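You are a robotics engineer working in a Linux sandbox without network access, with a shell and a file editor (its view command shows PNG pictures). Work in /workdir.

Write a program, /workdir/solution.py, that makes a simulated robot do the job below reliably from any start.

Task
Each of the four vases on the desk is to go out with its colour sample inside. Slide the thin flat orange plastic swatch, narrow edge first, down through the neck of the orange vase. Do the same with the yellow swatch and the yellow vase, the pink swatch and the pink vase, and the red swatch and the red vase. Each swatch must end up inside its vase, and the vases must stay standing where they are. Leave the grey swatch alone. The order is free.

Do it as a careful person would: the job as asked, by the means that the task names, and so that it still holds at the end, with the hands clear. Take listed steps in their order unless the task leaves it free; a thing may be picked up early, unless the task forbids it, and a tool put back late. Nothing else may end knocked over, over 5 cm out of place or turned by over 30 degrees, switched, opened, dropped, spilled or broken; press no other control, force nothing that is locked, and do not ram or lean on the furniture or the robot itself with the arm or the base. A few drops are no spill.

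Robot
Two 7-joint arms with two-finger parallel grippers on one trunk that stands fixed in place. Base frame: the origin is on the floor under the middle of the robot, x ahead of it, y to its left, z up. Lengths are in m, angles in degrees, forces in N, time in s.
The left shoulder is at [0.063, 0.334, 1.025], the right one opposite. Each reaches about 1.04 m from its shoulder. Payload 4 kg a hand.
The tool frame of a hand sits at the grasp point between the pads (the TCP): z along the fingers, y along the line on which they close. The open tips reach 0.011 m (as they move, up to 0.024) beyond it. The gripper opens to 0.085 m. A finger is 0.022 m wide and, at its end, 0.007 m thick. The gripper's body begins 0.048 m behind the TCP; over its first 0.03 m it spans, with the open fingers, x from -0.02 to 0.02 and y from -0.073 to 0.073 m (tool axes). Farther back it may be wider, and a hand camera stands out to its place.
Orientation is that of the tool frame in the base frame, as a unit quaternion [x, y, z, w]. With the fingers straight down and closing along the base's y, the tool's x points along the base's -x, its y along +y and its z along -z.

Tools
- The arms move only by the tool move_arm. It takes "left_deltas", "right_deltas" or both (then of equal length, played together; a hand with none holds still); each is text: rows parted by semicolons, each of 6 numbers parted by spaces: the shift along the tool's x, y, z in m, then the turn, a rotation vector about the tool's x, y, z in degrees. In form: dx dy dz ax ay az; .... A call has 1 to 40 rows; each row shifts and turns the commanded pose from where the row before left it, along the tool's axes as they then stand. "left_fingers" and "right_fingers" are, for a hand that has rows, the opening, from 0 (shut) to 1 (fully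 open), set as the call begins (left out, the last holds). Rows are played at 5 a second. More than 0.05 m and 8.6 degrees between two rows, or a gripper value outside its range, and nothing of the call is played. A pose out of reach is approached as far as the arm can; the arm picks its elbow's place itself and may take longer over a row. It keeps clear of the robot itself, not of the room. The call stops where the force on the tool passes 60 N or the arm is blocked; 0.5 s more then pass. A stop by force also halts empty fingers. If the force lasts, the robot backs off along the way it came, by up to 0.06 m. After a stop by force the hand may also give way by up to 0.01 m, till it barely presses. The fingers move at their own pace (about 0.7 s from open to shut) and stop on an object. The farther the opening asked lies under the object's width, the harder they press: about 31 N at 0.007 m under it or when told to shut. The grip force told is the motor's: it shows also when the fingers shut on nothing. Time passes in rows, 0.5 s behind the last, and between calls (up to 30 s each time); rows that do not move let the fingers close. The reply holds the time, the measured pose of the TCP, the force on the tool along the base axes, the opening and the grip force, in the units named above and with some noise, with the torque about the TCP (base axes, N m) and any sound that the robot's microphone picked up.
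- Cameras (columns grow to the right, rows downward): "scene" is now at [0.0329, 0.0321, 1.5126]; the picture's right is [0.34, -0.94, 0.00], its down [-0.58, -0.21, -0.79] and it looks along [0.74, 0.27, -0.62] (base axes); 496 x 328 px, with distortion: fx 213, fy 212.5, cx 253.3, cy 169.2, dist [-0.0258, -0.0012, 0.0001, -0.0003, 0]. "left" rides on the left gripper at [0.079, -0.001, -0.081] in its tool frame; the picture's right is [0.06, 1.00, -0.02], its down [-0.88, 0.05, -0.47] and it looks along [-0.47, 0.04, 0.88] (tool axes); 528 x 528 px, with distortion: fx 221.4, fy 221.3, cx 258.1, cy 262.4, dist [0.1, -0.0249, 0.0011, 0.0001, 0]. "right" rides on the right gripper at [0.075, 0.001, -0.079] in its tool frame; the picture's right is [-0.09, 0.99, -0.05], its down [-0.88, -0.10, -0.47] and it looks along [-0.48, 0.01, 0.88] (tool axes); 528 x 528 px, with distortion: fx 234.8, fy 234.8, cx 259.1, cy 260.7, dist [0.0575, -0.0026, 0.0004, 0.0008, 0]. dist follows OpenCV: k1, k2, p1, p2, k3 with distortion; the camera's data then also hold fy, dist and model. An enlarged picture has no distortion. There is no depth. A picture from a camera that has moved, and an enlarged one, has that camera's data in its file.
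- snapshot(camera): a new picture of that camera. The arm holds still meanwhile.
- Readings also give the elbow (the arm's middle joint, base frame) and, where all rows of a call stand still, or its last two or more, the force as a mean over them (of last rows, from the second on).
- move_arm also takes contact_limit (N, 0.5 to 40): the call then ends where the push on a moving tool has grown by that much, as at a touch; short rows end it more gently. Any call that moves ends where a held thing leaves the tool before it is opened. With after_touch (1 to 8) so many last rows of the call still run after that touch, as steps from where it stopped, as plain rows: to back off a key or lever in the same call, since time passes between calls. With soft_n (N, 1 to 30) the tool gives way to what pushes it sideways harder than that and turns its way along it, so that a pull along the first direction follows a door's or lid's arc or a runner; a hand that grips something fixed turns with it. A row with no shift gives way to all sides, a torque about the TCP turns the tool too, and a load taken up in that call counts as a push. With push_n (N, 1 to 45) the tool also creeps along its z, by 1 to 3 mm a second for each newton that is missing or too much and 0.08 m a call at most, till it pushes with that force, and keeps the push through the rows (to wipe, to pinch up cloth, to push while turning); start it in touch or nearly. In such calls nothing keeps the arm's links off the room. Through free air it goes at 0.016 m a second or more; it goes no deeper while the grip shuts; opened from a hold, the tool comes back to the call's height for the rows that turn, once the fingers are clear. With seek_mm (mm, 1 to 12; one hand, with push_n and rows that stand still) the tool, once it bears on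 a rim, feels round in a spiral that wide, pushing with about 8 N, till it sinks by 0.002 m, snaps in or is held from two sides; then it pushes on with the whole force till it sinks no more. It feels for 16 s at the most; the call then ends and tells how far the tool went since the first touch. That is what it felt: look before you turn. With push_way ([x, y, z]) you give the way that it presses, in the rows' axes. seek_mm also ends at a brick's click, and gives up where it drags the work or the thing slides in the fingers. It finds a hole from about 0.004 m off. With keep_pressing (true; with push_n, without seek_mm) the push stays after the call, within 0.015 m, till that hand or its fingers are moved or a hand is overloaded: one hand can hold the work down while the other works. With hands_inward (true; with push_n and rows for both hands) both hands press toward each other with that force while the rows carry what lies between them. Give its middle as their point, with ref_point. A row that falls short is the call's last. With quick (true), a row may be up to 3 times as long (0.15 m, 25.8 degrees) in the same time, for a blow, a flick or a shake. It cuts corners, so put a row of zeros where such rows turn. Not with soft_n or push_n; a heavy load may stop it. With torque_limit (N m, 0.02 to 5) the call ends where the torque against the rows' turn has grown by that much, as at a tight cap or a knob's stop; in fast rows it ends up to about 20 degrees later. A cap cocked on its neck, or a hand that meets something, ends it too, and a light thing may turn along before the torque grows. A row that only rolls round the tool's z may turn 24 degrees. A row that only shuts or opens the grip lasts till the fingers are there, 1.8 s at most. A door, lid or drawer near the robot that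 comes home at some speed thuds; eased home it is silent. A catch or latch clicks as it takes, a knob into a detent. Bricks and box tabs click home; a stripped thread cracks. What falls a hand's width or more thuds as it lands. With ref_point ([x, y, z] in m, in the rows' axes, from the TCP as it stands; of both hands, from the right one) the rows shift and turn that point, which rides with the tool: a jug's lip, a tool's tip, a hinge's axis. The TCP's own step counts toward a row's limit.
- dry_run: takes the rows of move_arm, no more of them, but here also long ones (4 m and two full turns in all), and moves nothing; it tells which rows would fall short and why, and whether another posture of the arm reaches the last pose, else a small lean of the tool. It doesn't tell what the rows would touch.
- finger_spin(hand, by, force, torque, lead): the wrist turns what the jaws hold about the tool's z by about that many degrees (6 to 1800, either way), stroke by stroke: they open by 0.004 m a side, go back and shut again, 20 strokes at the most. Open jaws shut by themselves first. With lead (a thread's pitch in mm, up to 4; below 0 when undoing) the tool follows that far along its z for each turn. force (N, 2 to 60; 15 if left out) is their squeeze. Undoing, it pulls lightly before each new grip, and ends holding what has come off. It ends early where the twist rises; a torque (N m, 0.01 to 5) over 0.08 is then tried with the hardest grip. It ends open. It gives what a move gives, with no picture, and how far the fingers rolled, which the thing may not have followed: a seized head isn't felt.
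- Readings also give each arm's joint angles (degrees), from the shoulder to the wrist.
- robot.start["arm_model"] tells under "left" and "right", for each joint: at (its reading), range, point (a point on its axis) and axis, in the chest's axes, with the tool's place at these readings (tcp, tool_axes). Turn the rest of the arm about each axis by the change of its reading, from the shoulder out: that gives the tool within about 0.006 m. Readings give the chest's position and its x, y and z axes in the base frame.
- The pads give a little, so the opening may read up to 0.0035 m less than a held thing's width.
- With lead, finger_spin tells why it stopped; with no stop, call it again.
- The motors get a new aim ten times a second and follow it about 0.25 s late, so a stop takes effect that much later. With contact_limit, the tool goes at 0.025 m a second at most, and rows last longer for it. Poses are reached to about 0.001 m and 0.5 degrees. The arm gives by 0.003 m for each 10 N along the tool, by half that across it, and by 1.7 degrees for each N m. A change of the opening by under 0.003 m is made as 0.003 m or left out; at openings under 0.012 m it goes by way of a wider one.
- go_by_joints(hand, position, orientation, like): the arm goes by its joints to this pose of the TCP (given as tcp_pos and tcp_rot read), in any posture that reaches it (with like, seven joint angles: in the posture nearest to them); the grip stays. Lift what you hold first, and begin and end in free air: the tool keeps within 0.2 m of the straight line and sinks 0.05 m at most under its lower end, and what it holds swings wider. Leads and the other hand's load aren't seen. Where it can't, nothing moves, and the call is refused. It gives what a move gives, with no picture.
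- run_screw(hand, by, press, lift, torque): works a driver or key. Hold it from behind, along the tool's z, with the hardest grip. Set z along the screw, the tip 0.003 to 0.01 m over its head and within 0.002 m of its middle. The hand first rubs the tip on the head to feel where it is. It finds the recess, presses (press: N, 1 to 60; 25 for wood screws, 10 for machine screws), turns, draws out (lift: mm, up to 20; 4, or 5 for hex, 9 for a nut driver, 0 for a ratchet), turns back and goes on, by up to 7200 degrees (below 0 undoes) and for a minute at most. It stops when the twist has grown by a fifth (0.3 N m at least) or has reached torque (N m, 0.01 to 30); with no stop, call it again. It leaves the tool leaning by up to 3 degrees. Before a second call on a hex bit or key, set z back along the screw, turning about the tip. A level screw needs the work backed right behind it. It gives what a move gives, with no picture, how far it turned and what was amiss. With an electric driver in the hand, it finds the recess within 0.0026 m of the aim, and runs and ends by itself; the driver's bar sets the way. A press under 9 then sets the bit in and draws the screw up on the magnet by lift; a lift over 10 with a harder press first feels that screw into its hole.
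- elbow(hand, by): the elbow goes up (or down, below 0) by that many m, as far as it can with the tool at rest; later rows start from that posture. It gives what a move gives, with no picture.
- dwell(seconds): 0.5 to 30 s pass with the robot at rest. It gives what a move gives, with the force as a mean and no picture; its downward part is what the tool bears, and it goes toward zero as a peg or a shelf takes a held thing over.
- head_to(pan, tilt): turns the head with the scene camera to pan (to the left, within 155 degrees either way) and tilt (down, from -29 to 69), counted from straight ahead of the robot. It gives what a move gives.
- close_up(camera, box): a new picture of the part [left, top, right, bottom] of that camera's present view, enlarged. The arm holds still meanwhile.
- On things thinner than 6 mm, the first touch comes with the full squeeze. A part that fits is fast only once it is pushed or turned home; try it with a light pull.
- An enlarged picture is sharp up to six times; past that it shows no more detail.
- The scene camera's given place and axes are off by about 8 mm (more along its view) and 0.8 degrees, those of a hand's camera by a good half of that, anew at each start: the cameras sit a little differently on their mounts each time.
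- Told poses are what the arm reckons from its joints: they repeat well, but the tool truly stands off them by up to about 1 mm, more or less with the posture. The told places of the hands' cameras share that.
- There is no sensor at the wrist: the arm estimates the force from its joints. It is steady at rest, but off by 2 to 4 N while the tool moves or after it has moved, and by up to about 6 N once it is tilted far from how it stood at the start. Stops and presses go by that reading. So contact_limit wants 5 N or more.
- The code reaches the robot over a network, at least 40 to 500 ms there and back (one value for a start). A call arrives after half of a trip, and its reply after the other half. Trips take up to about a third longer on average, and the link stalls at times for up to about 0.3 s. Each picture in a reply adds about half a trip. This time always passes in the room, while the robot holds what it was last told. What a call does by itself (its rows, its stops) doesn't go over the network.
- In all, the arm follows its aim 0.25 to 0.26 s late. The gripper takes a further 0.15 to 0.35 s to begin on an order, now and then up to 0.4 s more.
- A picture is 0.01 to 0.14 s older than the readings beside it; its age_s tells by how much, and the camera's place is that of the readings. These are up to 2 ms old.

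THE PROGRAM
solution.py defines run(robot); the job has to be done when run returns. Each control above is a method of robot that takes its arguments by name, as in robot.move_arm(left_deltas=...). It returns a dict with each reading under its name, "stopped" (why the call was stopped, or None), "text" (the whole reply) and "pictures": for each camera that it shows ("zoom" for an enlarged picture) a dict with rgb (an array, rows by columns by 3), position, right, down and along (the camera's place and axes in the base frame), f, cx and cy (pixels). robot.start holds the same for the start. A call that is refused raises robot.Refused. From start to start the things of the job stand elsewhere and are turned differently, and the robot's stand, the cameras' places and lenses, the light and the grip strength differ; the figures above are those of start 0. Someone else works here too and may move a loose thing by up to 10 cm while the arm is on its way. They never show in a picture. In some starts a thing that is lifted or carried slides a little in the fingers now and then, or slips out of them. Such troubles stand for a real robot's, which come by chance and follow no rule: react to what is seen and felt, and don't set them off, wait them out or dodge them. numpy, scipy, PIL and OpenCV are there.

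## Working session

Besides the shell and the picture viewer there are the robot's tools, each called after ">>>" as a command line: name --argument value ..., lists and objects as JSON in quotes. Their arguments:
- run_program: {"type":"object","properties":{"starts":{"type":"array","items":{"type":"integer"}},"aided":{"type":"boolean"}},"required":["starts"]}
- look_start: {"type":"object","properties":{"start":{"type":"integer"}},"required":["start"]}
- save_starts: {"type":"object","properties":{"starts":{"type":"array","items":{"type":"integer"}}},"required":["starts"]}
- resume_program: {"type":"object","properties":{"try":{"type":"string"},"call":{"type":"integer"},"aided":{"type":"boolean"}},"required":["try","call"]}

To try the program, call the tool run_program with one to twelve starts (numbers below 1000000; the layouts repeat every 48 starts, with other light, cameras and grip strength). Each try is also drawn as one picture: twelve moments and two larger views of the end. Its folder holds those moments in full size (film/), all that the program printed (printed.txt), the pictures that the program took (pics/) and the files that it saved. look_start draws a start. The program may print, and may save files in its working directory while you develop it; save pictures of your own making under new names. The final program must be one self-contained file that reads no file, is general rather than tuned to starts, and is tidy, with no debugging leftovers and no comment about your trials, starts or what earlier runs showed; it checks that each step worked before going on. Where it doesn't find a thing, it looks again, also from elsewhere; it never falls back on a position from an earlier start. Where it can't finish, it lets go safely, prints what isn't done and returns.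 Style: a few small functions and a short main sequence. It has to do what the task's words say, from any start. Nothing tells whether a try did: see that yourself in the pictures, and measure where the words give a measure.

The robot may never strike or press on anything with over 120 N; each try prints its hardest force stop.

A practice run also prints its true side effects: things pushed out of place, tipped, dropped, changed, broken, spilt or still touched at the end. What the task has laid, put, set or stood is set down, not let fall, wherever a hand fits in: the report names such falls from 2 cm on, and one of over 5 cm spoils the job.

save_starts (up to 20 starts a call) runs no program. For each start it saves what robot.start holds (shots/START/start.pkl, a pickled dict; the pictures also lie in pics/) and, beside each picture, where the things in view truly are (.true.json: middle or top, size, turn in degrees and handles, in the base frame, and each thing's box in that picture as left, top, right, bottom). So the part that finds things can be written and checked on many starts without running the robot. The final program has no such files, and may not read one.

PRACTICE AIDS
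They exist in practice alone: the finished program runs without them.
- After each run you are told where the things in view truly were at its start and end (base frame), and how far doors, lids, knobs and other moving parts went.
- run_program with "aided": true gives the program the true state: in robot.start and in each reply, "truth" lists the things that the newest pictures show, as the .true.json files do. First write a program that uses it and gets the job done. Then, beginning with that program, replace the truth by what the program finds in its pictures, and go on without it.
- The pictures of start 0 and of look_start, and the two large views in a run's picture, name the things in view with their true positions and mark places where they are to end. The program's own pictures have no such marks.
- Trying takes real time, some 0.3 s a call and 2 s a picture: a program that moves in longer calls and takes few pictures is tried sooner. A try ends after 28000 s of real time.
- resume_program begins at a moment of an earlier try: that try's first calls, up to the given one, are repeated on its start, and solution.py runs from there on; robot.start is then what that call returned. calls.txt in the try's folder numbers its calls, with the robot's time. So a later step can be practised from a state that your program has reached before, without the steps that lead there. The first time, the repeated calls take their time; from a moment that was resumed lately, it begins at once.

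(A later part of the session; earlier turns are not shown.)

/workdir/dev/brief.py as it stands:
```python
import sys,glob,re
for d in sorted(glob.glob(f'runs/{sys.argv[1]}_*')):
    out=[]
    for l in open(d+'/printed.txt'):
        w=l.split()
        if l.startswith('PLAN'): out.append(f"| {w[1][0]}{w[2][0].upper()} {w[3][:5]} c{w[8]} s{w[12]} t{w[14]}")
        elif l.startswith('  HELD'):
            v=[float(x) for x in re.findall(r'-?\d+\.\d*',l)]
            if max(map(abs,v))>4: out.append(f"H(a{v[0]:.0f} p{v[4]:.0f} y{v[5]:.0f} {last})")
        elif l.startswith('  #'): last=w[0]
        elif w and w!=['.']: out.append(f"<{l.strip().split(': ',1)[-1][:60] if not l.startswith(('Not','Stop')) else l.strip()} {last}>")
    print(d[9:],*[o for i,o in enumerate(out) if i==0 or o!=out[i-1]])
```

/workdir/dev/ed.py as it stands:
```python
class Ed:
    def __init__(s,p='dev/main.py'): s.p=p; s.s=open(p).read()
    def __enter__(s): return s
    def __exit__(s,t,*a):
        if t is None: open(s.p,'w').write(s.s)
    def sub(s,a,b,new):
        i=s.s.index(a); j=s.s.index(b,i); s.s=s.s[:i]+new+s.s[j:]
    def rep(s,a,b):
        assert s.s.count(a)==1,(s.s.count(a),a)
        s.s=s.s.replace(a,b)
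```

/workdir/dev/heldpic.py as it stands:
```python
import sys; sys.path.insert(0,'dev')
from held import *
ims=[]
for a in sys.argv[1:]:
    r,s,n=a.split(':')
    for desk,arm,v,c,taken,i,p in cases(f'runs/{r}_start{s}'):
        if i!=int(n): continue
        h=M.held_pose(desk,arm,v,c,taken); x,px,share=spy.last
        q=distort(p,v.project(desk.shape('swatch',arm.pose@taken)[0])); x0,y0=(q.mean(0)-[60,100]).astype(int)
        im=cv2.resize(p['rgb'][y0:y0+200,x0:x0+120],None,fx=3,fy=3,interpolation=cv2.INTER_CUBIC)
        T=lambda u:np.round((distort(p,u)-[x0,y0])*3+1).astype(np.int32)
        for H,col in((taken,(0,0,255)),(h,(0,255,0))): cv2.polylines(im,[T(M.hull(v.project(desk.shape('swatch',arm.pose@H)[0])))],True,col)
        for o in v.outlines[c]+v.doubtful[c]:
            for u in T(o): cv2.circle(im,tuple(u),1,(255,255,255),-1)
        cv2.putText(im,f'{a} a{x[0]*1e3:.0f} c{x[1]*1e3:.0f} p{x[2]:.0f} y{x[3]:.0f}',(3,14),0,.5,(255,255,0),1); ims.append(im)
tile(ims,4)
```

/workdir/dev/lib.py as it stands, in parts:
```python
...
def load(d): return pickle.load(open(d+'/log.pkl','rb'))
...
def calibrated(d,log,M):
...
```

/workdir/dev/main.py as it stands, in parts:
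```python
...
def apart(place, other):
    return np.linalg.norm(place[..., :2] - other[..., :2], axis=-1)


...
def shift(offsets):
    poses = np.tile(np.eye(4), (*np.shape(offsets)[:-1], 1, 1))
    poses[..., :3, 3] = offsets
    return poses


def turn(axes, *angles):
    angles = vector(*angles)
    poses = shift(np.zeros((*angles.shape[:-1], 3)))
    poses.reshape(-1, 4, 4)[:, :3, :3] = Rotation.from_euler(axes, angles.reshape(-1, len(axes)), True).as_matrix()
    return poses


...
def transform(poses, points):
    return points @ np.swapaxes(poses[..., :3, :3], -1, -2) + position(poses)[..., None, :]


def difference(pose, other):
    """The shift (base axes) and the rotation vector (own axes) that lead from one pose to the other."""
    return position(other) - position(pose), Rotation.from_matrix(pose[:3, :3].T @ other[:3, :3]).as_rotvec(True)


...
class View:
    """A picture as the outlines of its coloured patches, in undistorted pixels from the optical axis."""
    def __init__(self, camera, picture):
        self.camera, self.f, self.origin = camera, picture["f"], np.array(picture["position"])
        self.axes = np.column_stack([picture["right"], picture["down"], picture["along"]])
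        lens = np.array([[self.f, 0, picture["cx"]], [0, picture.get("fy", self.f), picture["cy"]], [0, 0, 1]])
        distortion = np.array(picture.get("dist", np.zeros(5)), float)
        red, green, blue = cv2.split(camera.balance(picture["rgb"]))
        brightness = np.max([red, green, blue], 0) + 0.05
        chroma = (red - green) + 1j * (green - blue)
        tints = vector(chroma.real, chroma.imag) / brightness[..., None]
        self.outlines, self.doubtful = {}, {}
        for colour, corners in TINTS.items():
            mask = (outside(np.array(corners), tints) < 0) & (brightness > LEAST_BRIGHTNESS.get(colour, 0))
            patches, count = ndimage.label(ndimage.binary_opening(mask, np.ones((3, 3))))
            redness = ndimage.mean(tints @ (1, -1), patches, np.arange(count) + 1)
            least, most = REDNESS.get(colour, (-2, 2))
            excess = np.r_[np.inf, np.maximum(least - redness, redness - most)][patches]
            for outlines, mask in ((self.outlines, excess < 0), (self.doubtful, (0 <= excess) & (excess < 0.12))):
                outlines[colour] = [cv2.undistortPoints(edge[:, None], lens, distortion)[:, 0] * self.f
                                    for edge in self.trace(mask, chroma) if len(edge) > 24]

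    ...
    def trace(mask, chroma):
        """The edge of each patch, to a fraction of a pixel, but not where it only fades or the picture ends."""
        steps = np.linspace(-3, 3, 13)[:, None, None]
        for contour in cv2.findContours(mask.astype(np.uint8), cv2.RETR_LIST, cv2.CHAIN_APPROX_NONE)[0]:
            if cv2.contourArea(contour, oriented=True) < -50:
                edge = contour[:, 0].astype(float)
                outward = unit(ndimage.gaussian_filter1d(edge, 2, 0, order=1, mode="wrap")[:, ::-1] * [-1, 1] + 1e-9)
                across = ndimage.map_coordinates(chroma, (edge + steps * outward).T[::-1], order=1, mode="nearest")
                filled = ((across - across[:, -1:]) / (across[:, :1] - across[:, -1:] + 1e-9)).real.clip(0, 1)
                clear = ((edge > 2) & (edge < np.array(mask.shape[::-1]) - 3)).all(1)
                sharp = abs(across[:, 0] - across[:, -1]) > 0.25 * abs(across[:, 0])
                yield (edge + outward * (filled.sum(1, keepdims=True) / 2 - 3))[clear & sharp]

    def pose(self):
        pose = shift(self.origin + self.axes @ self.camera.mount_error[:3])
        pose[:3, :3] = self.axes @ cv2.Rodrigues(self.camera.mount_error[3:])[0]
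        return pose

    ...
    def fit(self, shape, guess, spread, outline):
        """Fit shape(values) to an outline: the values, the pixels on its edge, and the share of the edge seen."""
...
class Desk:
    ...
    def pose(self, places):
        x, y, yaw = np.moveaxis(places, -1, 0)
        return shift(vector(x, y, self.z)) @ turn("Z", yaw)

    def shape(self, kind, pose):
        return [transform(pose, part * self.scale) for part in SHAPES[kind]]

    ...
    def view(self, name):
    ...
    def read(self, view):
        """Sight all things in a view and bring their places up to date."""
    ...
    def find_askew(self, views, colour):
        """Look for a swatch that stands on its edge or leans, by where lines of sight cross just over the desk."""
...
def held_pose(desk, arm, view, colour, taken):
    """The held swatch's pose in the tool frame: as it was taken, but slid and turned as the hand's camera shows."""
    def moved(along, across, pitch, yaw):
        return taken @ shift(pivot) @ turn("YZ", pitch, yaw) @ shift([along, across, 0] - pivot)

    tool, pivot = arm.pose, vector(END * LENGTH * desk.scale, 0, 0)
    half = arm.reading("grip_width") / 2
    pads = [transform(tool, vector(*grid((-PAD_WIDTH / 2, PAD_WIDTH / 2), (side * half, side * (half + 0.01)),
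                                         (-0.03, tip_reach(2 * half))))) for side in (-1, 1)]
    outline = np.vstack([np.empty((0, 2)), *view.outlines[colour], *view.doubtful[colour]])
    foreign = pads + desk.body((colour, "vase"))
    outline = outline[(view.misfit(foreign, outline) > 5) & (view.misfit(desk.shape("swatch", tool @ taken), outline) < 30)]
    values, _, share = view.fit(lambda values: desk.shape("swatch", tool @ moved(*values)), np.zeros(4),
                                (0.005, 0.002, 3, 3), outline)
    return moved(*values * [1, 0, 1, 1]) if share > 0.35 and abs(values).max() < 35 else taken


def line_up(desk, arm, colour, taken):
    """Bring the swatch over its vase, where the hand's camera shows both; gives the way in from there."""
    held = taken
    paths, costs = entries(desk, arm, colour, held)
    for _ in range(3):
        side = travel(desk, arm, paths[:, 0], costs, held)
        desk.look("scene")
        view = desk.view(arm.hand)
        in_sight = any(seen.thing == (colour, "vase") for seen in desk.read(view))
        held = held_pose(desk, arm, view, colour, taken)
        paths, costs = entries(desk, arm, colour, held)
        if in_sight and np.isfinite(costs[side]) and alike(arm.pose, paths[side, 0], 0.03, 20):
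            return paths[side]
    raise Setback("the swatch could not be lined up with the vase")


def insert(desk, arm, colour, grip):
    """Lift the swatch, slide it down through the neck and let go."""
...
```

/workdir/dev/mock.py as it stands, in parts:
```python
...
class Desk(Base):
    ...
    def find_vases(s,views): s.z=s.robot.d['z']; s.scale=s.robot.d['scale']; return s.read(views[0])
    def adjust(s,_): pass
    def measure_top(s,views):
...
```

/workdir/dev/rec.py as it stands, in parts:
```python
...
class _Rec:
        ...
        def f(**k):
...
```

```bash
cd /workdir && export OMP_NUM_THREADS=1 && cat > dev/heldeval.py <<'E'
import sys; sys.path.insert(0,'dev')
from held import *
np.set_printoptions(suppress=True,precision=1,linewidth=200)
C=[c for c in pickle.load(open('/tmp/held.pkl','rb')) if c[-1]]
def evaluate(f,verbose=0,redo=False):
    E=[]; cols=[]
    for d,desk,arm,v,c,taken,i,p,t in C:
        if redo: v=M.View(v.camera,p)
        W=arm.pose@taken; h=f(desk,arm,v,c,taken)
        o=M.transform(np.linalg.inv(W),np.array([t['centre']]))[0]
        pitch=t['tilt']-np.degrees(np.arccos(abs(W[2,2])))
        if t['tilt']>90: pitch=180-t['tilt']-np.degrees(np.arccos(abs(W[2,2])))
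        end=o+.035*desk.scale*np.array([np.cos(np.radians(pitch)),0,-np.sin(np.radians(pitch))])
        est=M.transform(np.linalg.inv(taken)@h,np.array([[.035*desk.scale,0,.002]]))[0]
        e=(est-end)*1e3; E.append(e[2]); cols.append(c)
        if verbose and abs(e[2])>verbose: print(d,c,i,'tilt',round(np.degrees(np.arcsin(taken[2,0]))),'true pitch',round(pitch),'est',round(M.difference(taken,h)[1][1]),'err',e)
    E=np.array(E); cols=np.array(cols)
    print('rms',E.std().round(1),'mean',E.mean().round(1),'worst',np.sort(E)[[0,1,2,-3,-2,-1]],{c:float(E[cols==c].mean().round(1)) for c in M.COLOURS})
if __name__=='__main__':
    evaluate(lambda d,a,v,c,t:t,6); evaluate(M.held_pose,4,True)
E
python3 dev/heldeval.py
```

```text
012_start14 yellow 235 tilt 15 true pitch 5 est 0 err [0.6 0.1 6.4]
013_start23 yellow 222 tilt 35 true pitch 9 est 0 err [-1.6  0.6 10.8]
rms 2.0 mean 0.8 worst [-1.2 -1.2 -1.2  5.9  6.4 10.8] {'pink': 0.7, 'red': 0.4, 'orange': 0.4, 'yellow': 1.8}
012_start13 yellow 150 tilt 35 true pitch 0 est -4 err [-1.1  1.1  4.5]
012_start2 red 111 tilt 15 true pitch 0 est 9 err [-0.5  2.7 -8. ]
012_start2 pink 234 tilt 30 true pitch 0 est 7 err [ 2.1  1.2 -5.7]
012_start4 red 150 tilt 15 true pitch 0 est -6 err [0.6 0.6 4.7]
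012_start5 red 343 tilt 25 true pitch 0 est 8 err [ 1.2 -0.7 -7.1]
013_start11 orange 161 tilt 30 true pitch 0 est 6 err [ 0.1  0.4 -4.6]
013_start15 pink 39 tilt 30 true pitch 0 est 4 err [ 2.3  1.  -5.1]
013_start15 red 72 tilt 25 true pitch 0 est 13 err [  1.3   1.6 -11.9]
013_start15 yellow 185 tilt 30 true pitch 0 est 5 err [ 1.6 -1.4 -5.5]
013_start17 red 72 tilt 15 true pitch 0 est -4 err [ 0.2 -0.3  4.5]
013_start17 orange 106 tilt 30 true pitch 0 est 6 err [ 1.2 -0.5 -4.5]
013_start19 red 72 tilt 15 true pitch 6 est 21 err [ -1.3   1.2 -12.3]
013_start20 red 94 tilt 25 true pitch 0 est 6 err [-0.6  0.3 -4.9]
rms 2.8 mean -1.4 worst [-12.3 -11.9  -8.    4.5   4.5   4.7] {'pink': -0.8, 'red': -2.7, 'orange': -1.1, 'yellow': -0.7}
```

```bash
cd /workdir && export OMP_NUM_THREADS=1 && cat > /tmp/a.py <<'E'
import sys; sys.path.insert(0,'dev')
from heldeval import *
import inspect,textwrap
src=textwrap.dedent(inspect.getsource(M.View.trace))
hp=inspect.getsource(M.held_pose)
for lo,hi in((3,4),(3,5),(4,5)):
    ns={}; exec(src.replace('np.linspace(-3, 3, 13)',f'np.linspace(-{lo}, {hi}, {2*(lo+hi)+1})').replace('/ 2 - 3))',f'/ 2 - {lo}))'),M.__dict__,ns); M.View.trace=ns['trace']
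    print(lo,hi,end=' '); evaluate(M.held_pose,0,True)
ns={}; exec(src,M.__dict__,ns); M.View.trace=ns['trace']
for a,b in(('values * [1, 0, 1, 1]','values * [1, 0, .5, 1]'),('0.002, 3, 3','0.002, 1, 3')):
    ns={}; exec(hp.replace(a,b),M.__dict__,ns); print(b,end=' '); evaluate(ns['held_pose'])
ns={}; exec(hp.replace('across, pitch, yaw):','across, pitch, yaw, deep):').replace('[along, across, 0]','[along, across, deep]').replace('zeros(4)','zeros(5)').replace('3, 3)','3, 3, .002)').replace('[1, 0, 1, 1]','[1, 0, 1, 1, 0]'),M.__dict__,ns); evaluate(ns['held_pose'],4)
E
python3 /tmp/a.py
```

```text
3 4 rms 2.3 mean -0.4 worst [-9.1 -7.  -4.8  4.1  4.3  4.7] {'pink': 0.2, 'red': -1.3, 'orange': -0.4, 'yellow': -0.2}
3 5 rms 2.1 mean 0.0 worst [-7.  -4.5 -4.1  4.3  4.7  4.7] {'pink': 0.8, 'red': -0.5, 'orange': -0.0, 'yellow': -0.0}
4 5 rms 2.1 mean -0.1 worst [-6.9 -4.5 -4.1  4.2  4.5  4.6] {'pink': 0.6, 'red': -0.6, 'orange': -0.0, 'yellow': -0.3}
values * [1, 0, .5, 1] rms 1.7 mean -0.3 worst [-6.  -4.3 -3.4  2.8  2.9  5.3] {'pink': -0.1, 'red': -1.1, 'orange': -0.4, 'yellow': 0.5}
0.002, 1, 3 rms 2.7 mean -1.3 worst [-12.3 -11.9  -8.    3.2   4.5   4.7] {'pink': -0.8, 'red': -2.8, 'orange': -1.0, 'yellow': -0.7}
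013_start21 pink 570 tilt 45 true pitch 0 est 4 err [-1.4  3.1 -4.2]
rms 1.4 mean -0.4 worst [-4.2 -3.4 -3.2  2.   2.   2.6] {'pink': -0.2, 'red': -1.3, 'orange': -0.4, 'yellow': 0.2}
```

```bash
cd /workdir && export OMP_NUM_THREADS=1 && cat > /tmp/e.py <<'E'
from ed import Ed
with Ed() as e:
    e.sub('''    """The held swatch's pose in the tool frame''','''    tool, pivot =''','''    """The held swatch's pose in the tool frame: as it was taken, but slid and turned as the hand's camera shows.

    Its shifts across and in depth only take up the camera's errors.
    """
    def moved(along, pitch, yaw, across=0, deep=0):
        return taken @ shift(pivot) @ turn("YZ", pitch, yaw) @ shift([along, across, deep] - pivot)

''')
    e.sub('''    values, _, share = view.fit(lambda values: desk.shape("swatch", tool''','''def line_up''','''    values, _, share = view.fit(lambda values: desk.shape("swatch", tool @ moved(*values)), np.zeros(5),
                                (0.005, 3, 3, 0.002, 0.002), outline)
    return moved(*values[:3]) if share > 0.35 and abs(values).max() < 35 else taken


''')
E
PYTHONPATH=dev python3 /tmp/e.py; sed -i 's/p{x\[2\]:.0f} y{x\[3\]:.0f}/p{x[1]:.0f} y{x[2]:.0f}/; s/ c{x\[1\]\*1e3:.0f}//' dev/held.py dev/heldpic.py; cat > /tmp/a.py <<'E'
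import sys; sys.path.insert(0,'dev')
from heldeval import *
import inspect,textwrap
src=textwrap.dedent(inspect.getsource(M.View.trace))
for lo,hi in((3,3),(3,4),(3,5)):
    ns={}; exec(src.replace('np.linspace(-3, 3, 13)',f'np.linspace(-{lo}, {hi}, {2*(lo+hi)+1})').replace('/ 2 - 3))',f'/ 2 - {lo}))'),M.__dict__,ns); M.View.trace=ns['trace']
    print(lo,hi,end=' '); evaluate(M.held_pose,0,True)
E
python3 /tmp/a.py
cat > dev/askew.py <<'E'
"""askew.py dirs : run find_askew on all triples of search views in logs"""
import sys; sys.path.insert(0,'dev')
from lib import *
import main as M
np.set_printoptions(suppress=True,precision=3)
for d in sys.argv[1:]:
    log=load(d); desk=calibrated(d,log,M); n=0
    snaps=[i for i,(nm,k,r) in enumerate(log) if nm=='snapshot' and log[i-1][0]=='move_arm' and i>22]
    for i in snaps:
        if i+2 in snaps and i+4 in snaps and i-2 not in snaps:
            h=log[i][1]['camera']; V=[M.View(desk.cameras[h],log[j][2]['pictures'][h]) for j in(i,i+2,i+4)]
            desk.places={k:p for k,p in desk.places.items() if k[1]=='vase'}; [desk.read(v) for v in V]; n+=1
            for c in M.COLOURS:
                if (c,'swatch') not in desk.places:
                    desk.find_askew(V,c)
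                    if (c,'swatch') in desk.places: print(d,i,c,desk.places[c,'swatch'],[(t['centre'],t['yaw']) for j in(i,i+2,i+4) for t in log[j][2]['truth'] if M.apart(np.array(t['centre']),desk.places[c,'swatch'])<.05][:1])
    print(d[5:],n,end='; ',flush=True)
E
python3 dev/askew.py runs/013_start* > /tmp/c1.txt & python3 dev/askew.py runs/012_start*; wait; cat /tmp/c1.txt
```

```text
3 3 rms 1.4 mean -0.4 worst [-4.2 -3.4 -3.2  2.   2.   2.6] {'pink': -0.2, 'red': -1.3, 'orange': -0.4, 'yellow': 0.2}
3 4 rms 1.3 mean 0.1 worst [-4.3 -2.3 -2.1  2.6  2.7  2.8] {'pink': 0.6, 'red': -0.5, 'orange': 0.1, 'yellow': 0.5}
3 5 rms 1.3 mean 0.4 worst [-4.3 -3.1 -2.2  2.7  2.9  3. ] {'pink': 0.9, 'red': -0.1, 'orange': 0.3, 'yellow': 0.5}
012_start1 4; 012_start13 4; 012_start14 4; 012_start18 4; 012_start2 4; 012_start22 4; 012_start4 4; 012_start5 4; 013_start11 4; 013_start15 4; runs/013_start16 51 orange [  0.836  -0.194 177.279] [([0.851, -0.238, 0.788], 8.0)]
013_start16 4; 013_start17 4; 013_start19 4; 013_start20 4; 013_start21 4; 013_start23 4; 013_start24 4; runs/013_start6 268 pink [  0.694   0.188 116.275] [([0.691, 0.189, 0.814], -63.0)]
013_start6 4; 013_start7 4; 013_start9 4; 
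```

```bash
cd /workdir && export OMP_NUM_THREADS=1 && sed -i 's/    def adjust(s,_): pass/    def adjust(s,_): pass\n    def find_askew(s,*a): pass/' dev/mock.py && python3 dev/mock.py qsm "[1]" 2>&1 | cut -c1-250; cat dev/main.py dev/rec.py > solution.py; grep -n "^26[2-6]\|^ *26[2-6]" runs/013_start6/calls.txt | cut -c1-120
```

```text
17 of 17
262:262 481.2 s move_arm
263:263 482.2 s move_arm
264:264 484.0 s move_arm
265:265 484.1 s close_up
266:266 484.7 s snapshot
```

>>> resume_program --try "013_start6" --call 264 --aided true

```text
start 6: the program crashed; ended at 496 s after 5 calls; force stops 0; side effects: none; picture: runs/014_start6/film.png
truly, at the start (base frame, m): colour swatch middle [0.775, -0.186, 0.8], turned -140.0 degrees; printed vase middle [0.669, -0.317, 0.869], turned 70.0 degrees; colour swatch middle [0.774, -0.354, 0.8], turned 17.0 degrees; printed vase middle [0.568, -0.108, 0.869], turned -170.0 degrees; colour swatch middle [0.83, 0.29, 0.803], turned -28.0 degrees; printed vase middle [0.556, 0.177, 0.869], turned -151.0 degrees; colour swatch middle [0.815, 0.388, 0.803], turned -101.0 degrees; printed vase middle [0.684, 0.354, 0.869], turned 93.0 degrees
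truly, at the end (base frame, m): colour swatch middle [0.671, -0.312, 0.83], turned 47.0 degrees; printed vase middle [0.668, -0.316, 0.869], turned 70.0 degrees; colour swatch middle [0.568, -0.109, 0.84], turned 92.0 degrees; printed vase middle [0.568, -0.108, 0.869], turned -170.0 degrees; colour swatch middle [0.691, 0.189, 0.814], turned -63.0 degrees; printed vase middle [0.556, 0.177, 0.869], turned -151.0 degrees; colour swatch middle [0.687, 0.349, 0.83], turned 115.0 degrees; printed vase middle [0.685, 0.354, 0.869], turned 93.0 degrees
                                                                                                                                                                                                                                                                                                                                                                                                                                                                                                                                                                                                                                                                                                                                                                                                                                                                                                                                                                                                                                                                                                                                                                                                                                                                                                                                                                                                                                                                                                                                                                                                                                                                                                                                                                                                   .
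Traceback (most recent call last):
  File "solution.py", line 1047, in run
    _run(rec)
    ~~~~^^^^^
  File "solution.py", line 1009, in run
    survey(desk, arms)
    ~~~~~~^^^^^^^^^^^^
  File "solution.py", line 835, in survey
    views = overview(desk, arms)
  File "solution.py", line 824, in overview
    views = [desk.view(name) for name in desk.cameras]
             ~~~~~~~~~^^^^^^
  File "solution.py", line 321, in view
    whole = self.robot.start["pictures"]["scene"]
            ~~~~~~~~~~~~~~~~~~~~~~~~~~~~^^^^^^^^^
KeyError: 'scene'
```

```bash
cd /workdir && cat >> dev/rec.py <<'E'
_run2 = run
def run(robot):
    if 'scene' not in robot.start['pictures']:
        robot.start['pictures'].update(robot.snapshot(camera='scene')['pictures'])
    _run2(robot)
E
cat dev/main.py dev/rec.py > solution.py
```

```text
(no output)
```

>>> resume_program --try "013_start6" --call 264 --aided true

```text
start 6: the program ran to its end; ended at 849 s after 145 calls; force stops 0; side effects: none; picture: runs/015_start6/film.png
truly, at the start (base frame, m): colour swatch middle [0.775, -0.186, 0.8], turned -140.0 degrees; printed vase middle [0.669, -0.317, 0.869], turned 70.0 degrees; colour swatch middle [0.774, -0.354, 0.8], turned 17.0 degrees; printed vase middle [0.568, -0.108, 0.869], turned -170.0 degrees; colour swatch middle [0.83, 0.29, 0.803], turned -28.0 degrees; printed vase middle [0.556, 0.177, 0.869], turned -151.0 degrees; colour swatch middle [0.815, 0.388, 0.803], turned -101.0 degrees; printed vase middle [0.684, 0.354, 0.869], turned 93.0 degrees
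truly, at the end (base frame, m): colour swatch middle [0.671, -0.312, 0.83], turned 47.0 degrees; printed vase middle [0.668, -0.316, 0.869], turned 70.0 degrees; printed vase middle [0.568, -0.108, 0.869], turned -170.0 degrees; colour swatch middle [0.559, 0.173, 0.83], turned -84.0 degrees; printed vase middle [0.558, 0.177, 0.869], turned -151.0 degrees; printed vase middle [0.685, 0.354, 0.869], turned 93.0 degrees
                                                                                                                                                                                                                                                                                                                                                                                                                                                                                                                                                                                                                                                                                                                                                                                                                                                                                                                                                                                                                                                                                                                                                                                                                                                                                                                                                                                                                                                                                                                                                                                                                                                                                                                                                                                                                                                                                                                                                                                                                                                      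                                                                                                                                                                                                                                                                                                                                                                                                                                                                                                                                            .
```

```bash
cd /workdir && python3 dev/brief.py 015; grep -E "PLAN|REFUSED" runs/015_start6/printed.txt | cut -c1-250; grep go_by runs/015_start6/printed.txt | cut -c1-100
```

```text
start6 | pL inser c0.9 s0 t20 <the fingers missed the swatch #78> | pL slide c0.0 s-26 t20 <things have moved #91> | pL slide c0.1 s-70 t20 | pL inser c3.9 s0 t15 <Not in their vases: red, orange, yellow #144>
PLAN pink left insert 0.698 0.193 -62 cost 0.9 heading -62 skew 0 tilt 20
PLAN pink left slide_swatch 0.694 0.19 -64 cost 0.0 heading -90 skew -26 tilt 20
PLAN pink left slide_swatch 0.695 0.19 -65 cost 0.1 heading 45 skew -70 tilt 20
PLAN pink left insert 0.678 0.183 -64 cost 3.9 heading 116 skew 0 tilt 15
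  #1 t=487.0 go_by_joints l [0.4997, 0.3499, 1.1799] [-18  -9   2 106 -35  50  53] w 0.0848 F [-1.5,
  #2 t=493.3 go_by_joints r [0.5003, -0.3499, 1.1803] [-21  -8   0 106 -35  50  54] w 0.0852 F [-1.8
  #16 t=520.3 go_by_joints l [0.4999, 0.3495, 1.1801] [-20  -9   1 106 -35  50  53] w 0.0848 F [-1.2
  #24 t=539.3 go_by_joints r [0.4995, -0.3497, 1.1793] [-20  -9   1 107 -35  50  54] w 0.0852 F [-1.
  #32 t=578.2 go_by_joints l [0.5, 0.3502, 1.1804] [-21  -9   0 106 -36  50  54] w 0.0848 F [-3.7, 0
  #40 t=597.5 go_by_joints r [0.5002, -0.3497, 1.1799] [-21  -9   0 107 -36  50  55] w 0.0852 F [-1.
  #48 t=643.5 go_by_joints l [0.5001, 0.3503, 1.1804] [-22  -9   0 106 -36  50  55] w 0.0848 F [-2.1
  #56 t=662.1 go_by_joints r [0.5003, -0.35, 1.1803] [-21  -9   0 106 -35  50  53] w 0.0852 F [-2.6,
  #144 t=848.9 go_by_joints l [0.4999, 0.3501, 1.1801] [-18  -9   2 106 -34  50  53] w 0.0852 F [-2.
```

>>> run_program --starts '[25,26,27,29,30,31,32,33,34,35,8,69]' --aided true

```text
start 25: the program ran to its end; ended at 411 s after 182 calls; force stops 0; side effects: none; picture: runs/016_start25/film.png
truly, at the start (base frame, m): colour swatch middle [0.818, -0.223, 0.783], turned -22.0 degrees; printed vase middle [0.694, -0.285, 0.843], turned -86.0 degrees; colour swatch middle [0.8, -0.301, 0.783], turned 72.0 degrees; printed vase middle [0.711, -0.098, 0.843], turned 171.0 degrees; colour swatch middle [0.876, 0.324, 0.786], turned -169.0 degrees; printed vase middle [0.583, 0.191, 0.843], turned 47.0 degrees; colour swatch middle [0.872, 0.403, 0.786], turned 83.0 degrees; printed vase middle [0.738, 0.386, 0.843], turned 7.0 degrees
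truly, at the end (base frame, m): colour swatch middle [0.694, -0.283, 0.811], turned -96.0 degrees; printed vase middle [0.694, -0.286, 0.843], turned -86.0 degrees; printed vase middle [0.713, -0.098, 0.843], turned 171.0 degrees; printed vase middle [0.583, 0.191, 0.843], turned 47.0 degrees; colour swatch middle [0.742, 0.384, 0.818], turned 157.0 degrees; printed vase middle [0.738, 0.386, 0.843], turned 7.0 degrees
                                                                                                                                                                                                                                                                                                                                                                                                                                                                                                                                                                                                                                                                                                                                                                                                                                                                                                                                                                                                                                                                                                                                                                                                                                                                                                                                                                                                                                                                                                                                                                                                                                                                                                                                                                                                                                                                                                                                                                                                                                                      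                                                                                                                                                                                                                                                                                                                                                                                                                                                                                                                                            .

start 26: the program ran to its end; ended at 308 s after 160 calls; force stops 0; side effects: none; picture: runs/016_start26/film.png
truly, at the start (base frame, m): colour swatch middle [0.779, -0.299, 0.788], turned -22.0 degrees; printed vase middle [0.619, -0.382, 0.857], turned -8.0 degrees; colour swatch middle [0.729, -0.462, 0.788], turned 113.0 degrees; printed vase middle [0.654, -0.186, 0.857], turned -19.0 degrees; colour swatch middle [0.847, 0.2, 0.791], turned -49.0 degrees; printed vase middle [0.627, 0.122, 0.857], turned -20.0 degrees; printed vase middle [0.69, 0.345, 0.857], turned 158.0 degrees
truly, at the end (base frame, m): colour swatch middle [0.619, -0.379, 0.82], turned -110.0 degrees; printed vase middle [0.619, -0.382, 0.857], turned -8.0 degrees; printed vase middle [0.655, -0.185, 0.857], turned -19.0 degrees; colour swatch middle [0.625, 0.119, 0.82], turned 57.0 degrees; printed vase middle [0.627, 0.122, 0.857], turned -20.0 degrees; colour swatch middle [0.684, 0.343, 0.828], turned 20.0 degrees; printed vase middle [0.692, 0.346, 0.857], turned 158.0 degrees
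                                                                                                                                                                                                                                                                                                                                                                                                                                                                                                                                                                                                                                                                                                                                                                                                                                                                                                                                                                                                                                                                                                                                                                                                                                                                                                                                                                                                                                                                                                                                                                                                                                                                                                                                                                                                                                                                                                                                                                                                                                                                                                                                                                                                                                                                                                                                                                                                                                                                                                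                                                                                                  .

start 27: the program ran to its end; ended at 459 s after 194 calls; force stops 0; side effects: none; picture: runs/016_start27/film.png
truly, at the start (base frame, m): colour swatch middle [0.891, -0.176, 0.744], turned -172.0 degrees; printed vase middle [0.776, -0.245, 0.801], turned 71.0 degrees; colour swatch middle [0.864, -0.297, 0.744], turned -54.0 degrees; printed vase middle [0.683, -0.086, 0.801], turned -66.0 degrees; colour swatch middle [0.881, 0.276, 0.747], turned -41.0 degrees; printed vase middle [0.698, 0.205, 0.801], turned -59.0 degrees; colour swatch middle [0.862, 0.424, 0.747], turned 132.0 degrees; printed vase middle [0.741, 0.389, 0.801], turned -66.0 degrees
truly, at the end (base frame, m): printed vase middle [0.776, -0.245, 0.801], turned 71.0 degrees; printed vase middle [0.683, -0.086, 0.801], turned -66.0 degrees; colour swatch middle [0.699, 0.202, 0.769], turned 98.0 degrees; printed vase middle [0.699, 0.206, 0.801], turned -60.0 degrees; colour swatch middle [0.733, 0.4, 0.777], turned 128.0 degrees; printed vase middle [0.742, 0.391, 0.801], turned -65.0 degrees
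truly, parts that move: top white drawer slides from 0 (shut) to 350 (open) mm: 52.5 at the start, 52.5 to 52.5 on the way, 52.5 at the end
                                                                                                                                                                                                                                                                                                                                                                                                                                                                                                                                                                                                                                                                                                                                                                                                                                                                                                                                                                                                                                                                                                                                                                                                                                                                                                                                                                                                                                                                                                                                                                                                                                                                                                                                                                                                                                                                                                                                                                                                                                                                                                                                                                                                                                                                                                                                                    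                                                                                                                                                                                                                                              .

start 29: the program ran to its end; ended at 509 s after 279 calls; force stops 0; side effects: none; picture: runs/016_start29/film.png
truly, at the start (base frame, m): colour swatch middle [0.874, -0.258, 0.784], turned -10.0 degrees; printed vase middle [0.718, -0.31, 0.849], turned -34.0 degrees; colour swatch middle [0.862, -0.359, 0.784], turned -62.0 degrees; printed vase middle [0.701, -0.129, 0.849], turned -14.0 degrees; colour swatch middle [0.911, 0.244, 0.787], turned -140.0 degrees; printed vase middle [0.726, 0.143, 0.849], turned 145.0 degrees; colour swatch middle [0.881, 0.405, 0.787], turned -60.0 degrees; printed vase middle [0.748, 0.364, 0.849], turned -142.0 degrees
truly, at the end (base frame, m): printed vase middle [0.719, -0.31, 0.849], turned -34.0 degrees; printed vase middle [0.701, -0.129, 0.849], turned -14.0 degrees; printed vase middle [0.727, 0.143, 0.849], turned 145.0 degrees; colour swatch middle [0.751, 0.366, 0.812], turned -164.0 degrees; printed vase middle [0.747, 0.365, 0.849], turned -142.0 degrees
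truly, parts that move: filament printer start button slides from 0 (shut) to 5 (open) mm: -0 at the start, -0 to -0 on the way, -0 at the end
                                                                                                                                                                                                                                                                                                                                                                                                                                                                                                                                                                                                                                                                                                                                                                                                                                                                                                                                                                                                                                                                                                                                                                                                                                                                                                                                                                                                                                                                                                                                                                                                                                                                                                                                                                                                                                                                                                                                                                                                                                                                                                                                                                                                                                                                                                                                                 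                                                                                                                                                                                                                                                 .

start 30: the program ran to its end; ended at 343 s after 160 calls; force stops 0; side effects: none; picture: runs/016_start30/film.png
truly, at the start (base frame, m): colour swatch middle [0.78, -0.279, 0.806], turned -108.0 degrees; printed vase middle [0.629, -0.327, 0.868], turned 15.0 degrees; colour swatch middle [0.744, -0.412, 0.806], turned 160.0 degrees; printed vase middle [0.581, -0.152, 0.868], turned -170.0 degrees; colour swatch middle [0.846, 0.274, 0.809], turned 144.0 degrees; printed vase middle [0.692, 0.15, 0.868], turned -82.0 degrees; colour swatch middle [0.822, 0.362, 0.809], turned -15.0 degrees; printed vase middle [0.673, 0.347, 0.868], turned -124.0 degrees
truly, at the end (base frame, m): colour swatch middle [0.631, -0.328, 0.842], turned 76.0 degrees; printed vase middle [0.629, -0.327, 0.868], turned 15.0 degrees; printed vase middle [0.581, -0.152, 0.868], turned -170.0 degrees; printed vase middle [0.69, 0.151, 0.868], turned -82.0 degrees; colour swatch middle [0.676, 0.343, 0.833], turned 124.0 degrees; printed vase middle [0.673, 0.347, 0.868], turned -124.0 degrees
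                                                                                                                                                                                                                                                                                                                                                                                                                                                                                                                                                                                                                                                                                                                                                                                                                                                                                                                                                                                                                                                                                                                                                                                                                                                                                                                                                                                                                                                                                                                                                                                                                                                                                                                                                                                                                                                                                                                                                                                                                                                                                                                                                                                                                                                                                                                                                                                                                                                                                                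                                                                                                  .

start 31: the program ran to its end; ended at 530 s after 291 calls; force stops 0; side effects: none; picture: runs/016_start31/film.png
truly, at the start (base frame, m): colour swatch middle [0.812, -0.127, 0.799], turned 24.0 degrees; printed vase middle [0.703, -0.229, 0.868], turned 72.0 degrees; colour swatch middle [0.804, -0.277, 0.799], turned 99.0 degrees; printed vase middle [0.701, -0.024, 0.868], turned -173.0 degrees; colour swatch middle [0.781, 0.377, 0.802], turned 96.0 degrees; printed vase middle [0.577, 0.247, 0.868], turned -20.0 degrees; printed vase middle [0.653, 0.423, 0.868], turned -108.0 degrees
truly, at the end (base frame, m): printed vase middle [0.703, -0.229, 0.868], turned 72.0 degrees; printed vase middle [0.7, -0.025, 0.868], turned -173.0 degrees; printed vase middle [0.577, 0.247, 0.868], turned -21.0 degrees; colour swatch middle [0.64, 0.423, 0.838], turned -172.0 degrees; printed vase middle [0.654, 0.424, 0.868], turned -108.0 degrees
                                                                                                                                                                                                                                                                                                                                                                                                                                                                                                                                                                                                                                                                                                                                                                                                                                                                                                                                                                                                                                                                                                                                                                                                                                                                                                                                                      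                                                                                                                                                                                                                                                                                                                                                                                                                                                                                                                                                                                                                                                                                                                                                                                                                                                                                                                                                                                                                                                                                                                                                                                                                                            .

start 32: the program ran to its end; ended at 362 s after 182 calls; force stops 0; side effects: none; picture: runs/016_start32/film.png
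truly, at the start (base frame, m): colour swatch middle [0.788, -0.276, 0.704], turned 2.0 degrees; printed vase middle [0.673, -0.345, 0.766], turned -6.0 degrees; colour swatch middle [0.765, -0.374, 0.704], turned -38.0 degrees; printed vase middle [0.658, -0.156, 0.766], turned 102.0 degrees; colour swatch middle [0.831, 0.182, 0.706], turned 138.0 degrees; printed vase middle [0.642, 0.107, 0.766], turned 28.0 degrees; colour swatch middle [0.834, 0.278, 0.706], turned -21.0 degrees; printed vase middle [0.709, 0.244, 0.766], turned 16.0 degrees
truly, at the end (base frame, m): colour swatch middle [0.668, -0.336, 0.74], turned -175.0 degrees; printed vase middle [0.671, -0.345, 0.766], turned -6.0 degrees; colour swatch middle [0.657, -0.151, 0.731], turned -100.0 degrees; printed vase middle [0.656, -0.155, 0.766], turned 102.0 degrees; printed vase middle [0.642, 0.107, 0.766], turned 28.0 degrees; colour swatch middle [0.705, 0.242, 0.74], turned 134.0 degrees; printed vase middle [0.709, 0.245, 0.766], turned 16.0 degrees
                                                                                                                                                                                                                                                                                                                                                                                                                                                                                                                                                                                                                                                                                                                                                                                                                                                                                                                                                                                                                                                                                                                                                                                                                                                                                                                                                                                                    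                                                                                                                                                                                                                                                                                                                                                                                                                                                                                                                                                                                                                                                                                                                                                                                                                                                                                                                                                                                                                                                                                                                                                                                              .

start 33: the program ran to its end; ended at 538 s after 243 calls; force stops 0; side effects: none; picture: runs/016_start33/film.png
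truly, at the start (base frame, m): colour swatch middle [0.873, -0.149, 0.72], turned -90.0 degrees; printed vase middle [0.748, -0.253, 0.776], turned -29.0 degrees; colour swatch middle [0.891, -0.287, 0.72], turned 79.0 degrees; printed vase middle [0.758, -0.017, 0.776], turned 162.0 degrees; colour swatch middle [0.843, 0.371, 0.722], turned -3.0 degrees; printed vase middle [0.726, 0.24, 0.776], turned -38.0 degrees; colour swatch middle [0.818, 0.446, 0.722], turned -90.0 degrees; printed vase middle [0.707, 0.386, 0.776], turned 176.0 degrees
truly, at the end (base frame, m): colour swatch middle [0.747, -0.242, 0.752], turned -112.0 degrees; printed vase middle [0.747, -0.253, 0.776], turned -29.0 degrees; printed vase middle [0.758, -0.017, 0.776], turned 162.0 degrees; printed vase middle [0.725, 0.241, 0.776], turned -38.0 degrees; colour swatch middle [0.707, 0.39, 0.752], turned 104.0 degrees; printed vase middle [0.709, 0.387, 0.776], turned 176.0 degrees
truly, parts that move: top white drawer slides from 0 (shut) to 346 (open) mm: 31.9 at the start, 31.9 to 31.9 on the way, 31.9 at the end
                                                                                                                                                                                                                                                                                                                                                                                                                                                                                                                                                                                                                                                                                                                                                                                                                                                                                                                                                                                                                                                                                                                                                                                                                                                                                                                        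                                                                                                                                                                                                                                                                                                                                                                                                                                                                                                                                                                                                                                                                                                                                                                                                                                                                                                                                                                                                                                                                                                                                                                                                                                                                          .

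start 34: the program ran to its end; ended at 428 s after 240 calls; force stops 0; side effects: none; picture: runs/016_start34/film.png
truly, at the start (base frame, m): colour swatch middle [0.887, -0.117, 0.703], turned 3.0 degrees; printed vase middle [0.767, -0.196, 0.76], turned 6.0 degrees; colour swatch middle [0.877, -0.21, 0.703], turned 79.0 degrees; printed vase middle [0.665, -0.012, 0.76], turned -148.0 degrees; colour swatch middle [0.841, 0.347, 0.706], turned -150.0 degrees; printed vase middle [0.672, 0.228, 0.76], turned -110.0 degrees; printed vase middle [0.728, 0.405, 0.76], turned 45.0 degrees
truly, at the end (base frame, m): printed vase middle [0.766, -0.196, 0.76], turned 6.0 degrees; printed vase middle [0.666, -0.012, 0.76], turned -148.0 degrees; printed vase middle [0.672, 0.228, 0.76], turned -110.0 degrees; colour swatch middle [0.729, 0.404, 0.736], turned 64.0 degrees; printed vase middle [0.728, 0.405, 0.76], turned 45.0 degrees
truly, parts that move: upper file drawer slides from 0 (shut) to 319 (open) mm: 0 at the start, 0 to 0 on the way, 0 at the end
                                                                                                                                                                                                                                                                                                                                                                                                                                                                                                                                                                                                                                                                                                                                                                                                                                                                                                                                                                                                                                                                                                                                                                                                                                                                                                                                     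                                                                                                                                                                                                                                                                                                                                                                                                                                                                                                                                                                                                                                                                                                                                                                                                                                                                                                                                                                                                                                                                                                                                                                                                                                                             .

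start 35: the program ran to its end; ended at 554 s after 276 calls; force stops 0; side effects: none; picture: runs/016_start35/film.png
truly, at the start (base frame, m): colour swatch middle [0.789, -0.194, 0.712], turned 0.0 degrees; printed vase middle [0.695, -0.306, 0.774], turned -18.0 degrees; colour swatch middle [0.777, -0.347, 0.712], turned 117.0 degrees; printed vase middle [0.678, -0.123, 0.774], turned -142.0 degrees; colour swatch middle [0.874, 0.247, 0.715], turned 160.0 degrees; printed vase middle [0.705, 0.137, 0.774], turned 23.0 degrees; colour swatch middle [0.857, 0.314, 0.715], turned 20.0 degrees; printed vase middle [0.724, 0.338, 0.774], turned -142.0 degrees
truly, at the end (base frame, m): colour swatch middle [0.698, -0.296, 0.747], turned -105.0 degrees; printed vase middle [0.695, -0.306, 0.774], turned -18.0 degrees; printed vase middle [0.678, -0.123, 0.774], turned -142.0 degrees; printed vase middle [0.705, 0.137, 0.774], turned 23.0 degrees; colour swatch middle [0.721, 0.34, 0.748], turned -138.0 degrees; printed vase middle [0.724, 0.338, 0.774], turned -142.0 degrees
truly, parts that move: upper file drawer slides from 0 (shut) to 317 (open) mm: 0 at the start, 0 to 0 on the way, 0 at the end
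                                                                                                                                                                                                                                                                                                                                                                                                                                                                                                                                                                                                                                                                                                                                                                                                                                                                                                                                                                                                                                                                                                                                                                                                                                                                                                                                                                                                                                                                                                                                                                                                                                                                                                                                                                                                                                                                                                                                                                                                                                                                                                                                                                                                                                                                                                                                                                                                                                                                                                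                                                                                                  .

start 8: the program ran to its end; ended at 490 s after 224 calls; force stops 0; side effects: none; picture: runs/016_start8/film.png
truly, at the start (base frame, m): colour swatch middle [0.857, -0.309, 0.777], turned 11.0 degrees; printed vase middle [0.681, -0.403, 0.837], turned 143.0 degrees; colour swatch middle [0.813, -0.406, 0.777], turned -101.0 degrees; printed vase middle [0.64, -0.163, 0.837], turned -87.0 degrees; colour swatch middle [0.844, 0.167, 0.779], turned 40.0 degrees; printed vase middle [0.638, 0.148, 0.837], turned -26.0 degrees; printed vase middle [0.733, 0.319, 0.837], turned -15.0 degrees
truly, at the end (base frame, m): colour swatch middle [0.681, -0.402, 0.812], turned 30.0 degrees; printed vase middle [0.681, -0.403, 0.837], turned 143.0 degrees; printed vase middle [0.638, -0.163, 0.837], turned -87.0 degrees; printed vase middle [0.64, 0.149, 0.837], turned -26.0 degrees; colour swatch middle [0.738, 0.317, 0.803], turned 143.0 degrees; printed vase middle [0.735, 0.32, 0.837], turned -15.0 degrees
truly, parts that move: top white drawer slides from 0 (shut) to 370 (open) mm: 72.3 at the start, 72.3 to 72.3 on the way, 72.3 at the end
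                                                                                                                                                                                                                                                                                                                                                                                                                                                                                                                                                                                                                                                                                                                                                                                                                                                                                                                                                                                                                                                                                                                                                                                                                                                                                                                                                                                                                                                                                                                                                                                                                                                                                                                                                                                                                                                                                                                                                                                                                                                                                                                                                                                                                                                                                                                                                                                                                                                                                                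                                                                                                  .

start 69: the program ran to its end; ended at 527 s after 284 calls; force stops 0; side effects: none; picture: runs/016_start69/film.png
truly, at the start (base frame, m): colour swatch middle [0.79, -0.281, 0.716], turned 80.0 degrees; printed vase middle [0.702, -0.368, 0.777], turned 35.0 degrees; colour swatch middle [0.776, -0.458, 0.716], turned 78.0 degrees; printed vase middle [0.607, -0.189, 0.777], turned -60.0 degrees; colour swatch middle [0.901, 0.18, 0.719], turned 172.0 degrees; printed vase middle [0.746, 0.06, 0.777], turned 9.0 degrees; colour swatch middle [0.887, 0.227, 0.719], turned -12.0 degrees; printed vase middle [0.763, 0.307, 0.777], turned -91.0 degrees
truly, at the end (base frame, m): colour swatch middle [0.707, -0.358, 0.75], turned -108.0 degrees; printed vase middle [0.702, -0.368, 0.777], turned 35.0 degrees; colour swatch middle [0.606, -0.184, 0.752], turned -123.0 degrees; printed vase middle [0.606, -0.187, 0.777], turned -60.0 degrees; colour swatch middle [0.745, 0.068, 0.749], turned 66.0 degrees; printed vase middle [0.745, 0.06, 0.777], turned 10.0 degrees; printed vase middle [0.764, 0.307, 0.777], turned -92.0 degrees
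truly, parts that move: filament printer start button slides from 0 (shut) to 5 (open) mm: -0 at the start, -0 to -0 on the way, -0 at the end; filament printer door turns from 0 (shut) to 100 (open) degrees: 0 at the start, 0 to 0 on the way, 0 at the end
                                                                                                                                                                                                                                                                                                                                                                                                                                                                                                                                                                                                                                                                                                                                                                                                                                                                                                                                                                                                                                                                                                                                                                                                                                                                                                                                                                                                                                                                                                                                                                                                                                                                                                                                                                                                                                                                                                                                                                                                                                                                                                                                                                                                                               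                                                                                                                                                                                                                                                                                                                                                                   .
```

```bash
cd /workdir && export OMP_NUM_THREADS=1 && python3 dev/brief.py 016 | cut -c1-900; cat > dev/inside.py <<'E'
"""inside.py run : by the logged truth, which vases were seen with a swatch inside"""
import sys,glob; sys.path.insert(0,'dev')
from lib import *
for d in sorted(glob.glob(f'runs/{sys.argv[1]}_start*')):
    log=load(d); V=[]
    for n,k,r in log:
        T=r.get('truth') or []
        for v in (t for t in T if 'vase' in t['name']):
            for s in (t for t in T if 'swatch' in t['name']):
                o=np.array(s['centre'])-v['centre']
                if np.hypot(*o[:2])<.025 and o[2]<0 and all(abs(v['centre'][1]-y)>.05 for y in V): V.append(v['centre'][1])
    print(d[9:],len(V),end='; ')
E
python3 dev/inside.py 016; echo; python3 dev/inside.py 013
```

```text
start25 | pL inser c0.4 s0 t25 | rL shift c7.5 s90 t21 | rL inser c0.3 s0 t30 | oR inser c0.9 s0 t15 | yR inser c2.1 s0 t50 <All four swatches are in their vases. #182>
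start26 | pL inser c0.3 s0 t30 | rL inser c0.4 s0 t20 | oR inser c0.4 s0 t20 | yR inser c2.1 s0 t15 <All four swatches are in their vases. #160>
start27 | pL inser c0.3 s0 t25 | rL inser c3.5 s0 t45 | oR inser c3.1 s0 t20 | yR slide c7.7 s-67 t45 | yR slide c7.0 s-62 t25 | yR inser c3.1 s0 t15 <All four swatches are in their vases. #194>
start29 | pL inser c2.8 s0 t35 <the swatch is not where it was #36> | pR inser c1.3 s0 t50 | rL shift c5.6 s10 t45 | rL inser c0.3 s0 t30 <the swatch slipped out #110> | rL shift c5.5 s0 t27 | rL inser c0.4 s0 t20 <the swatch slipped out #150> | oR inser c0.3 s0 t25 | yR shift c3.9 s10 t30 | yR inser c0.4 s0 t25 | rL inser c0.6 s0 t15 <All four swatches are in their vases. #279>
start30 | pL inser c0.3 s0 t25 | rL inser c0.6 s0 t15 | oR inser c0.3 s0 t30 | yR inser c1.8 s0 t15 <All four swatches are in their vases. #160>
start31 | pL shift c4.8 s10 t15 | pL inser c0.3 s0 t25 | rL shift c3.8 s0 t15 | rL inser c0.4 s0 t20 H(a0 p6 y0 #116) | oR inser c5.0 s0 t15 <things have moved #141> | oR inser c4.9 s0 t15 <the swatch slipped out #159> | oR shift c3.7 s0 t24 | oR inser c0.3 s0 t25 <the swatch slipped out #199> | yR shift c8.1 s-20 t45 | yR inser c0.4 s0 t40 | oR inser c0.8 s0 t15 <All four swatches are in their vases. #291>
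start32 | pL inser c3.9 s0 t15 | rL inser c2.3 s0 t15 | oR inser c1.4 s0 t15 | yR shift c4.9 s0 t9 | yR inser c0.4 s0 t25 <All four swatches are in their vases. #182>
start33 | pL inser c4.7 s0 t15 | rL shift c3.6 s90 t18 | rL inser c0.3 s0 t30 | oR shift c4.5 s90 t30 | oR inser c3.5 s0 t20 | yR shift c6.1 s-30 t33 <the fingers missed the swatch #184> | yR shift c4.5 s-10 t51 | yR inser c0.6 s0 t45 <All four swatches are in their vases. #243>
start34 | pL inser c3.9 s0 t15 | rL shift c6.5 s-10 t15 <the swatch slipped out #74> | rL shift c3.7 s0 t18 | rL inser c0.5 s0 t40 | oR inser c1.1 s0 t25 | yR slide c10.0 s-63 t20 | yR shift c6.2 s-20 t39 | yR inser c0.9 s0 t35 <All four swatches are in their vases. #240>
start35 | pL inser c0.4 s0 t25 | rL inser c0.8 s0 t15 | oR inser c1.7 s0 t15 <the fingers missed the swatch #110> | oR slide c13.9 s-62 t15 | oR slide c9.8 s12 t5 | oR shift c5.8 s-90 t12 | yR slide c8.1 s-42 t45 | yR shift c6.5 s0 t15 | yR inser c3.6 s0 t15 | oR inser c0.8 s0 t20 <All four swatches are in their vases. #276>
start69 | pL slide c8.0 s-8 t25 | pL shift c3.5 s0 t33 | pL inser c0.3 s0 t30 <the swatch slipped out #79> | pL inser c3.3 s0 t25 <the swatch slipped out #97> | rL inser c2.0 s0 t20 | oR inser c5.4 s0 t15 | yR shift c3.7 s-10 t36 | yR inser c0.3 s0 t30 <the swatch slipped out #205> | yR inser c0.3 s0 t30 | pL inser c2.8 s0 t40 <things have moved #247> | pL inser c2.2 s0 t30 <All four swatches are in their vases. #284>
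start8 | pL inser c0.3 s0 t30 <things have moved #33> | pR inser c0.4 s0 t40 | rL shift c5.2 s90 t18 | rL inser c0.3 s0 t30 H(a1 p5 y1 #107) | oR inser c0.3 s0 t30 <things have moved #132> | oR inser c0.3 s0 t30 | yR shift c4.0 s90 t12 | yR inser c0.3 s0 t30 <All four swatches are in their vases. #224>
start25 4; start26 4; start27 4; start29 4; start30 4; start31 4; start32 4; start33 4; start34 4; start35 4; start69 4; start8 4; 
start11 4; start15 4; start16 4; start17 4; start19 4; start20 4; start21 4; start23 4; start24 4; start6 3; start7 4; start9 4; 
```

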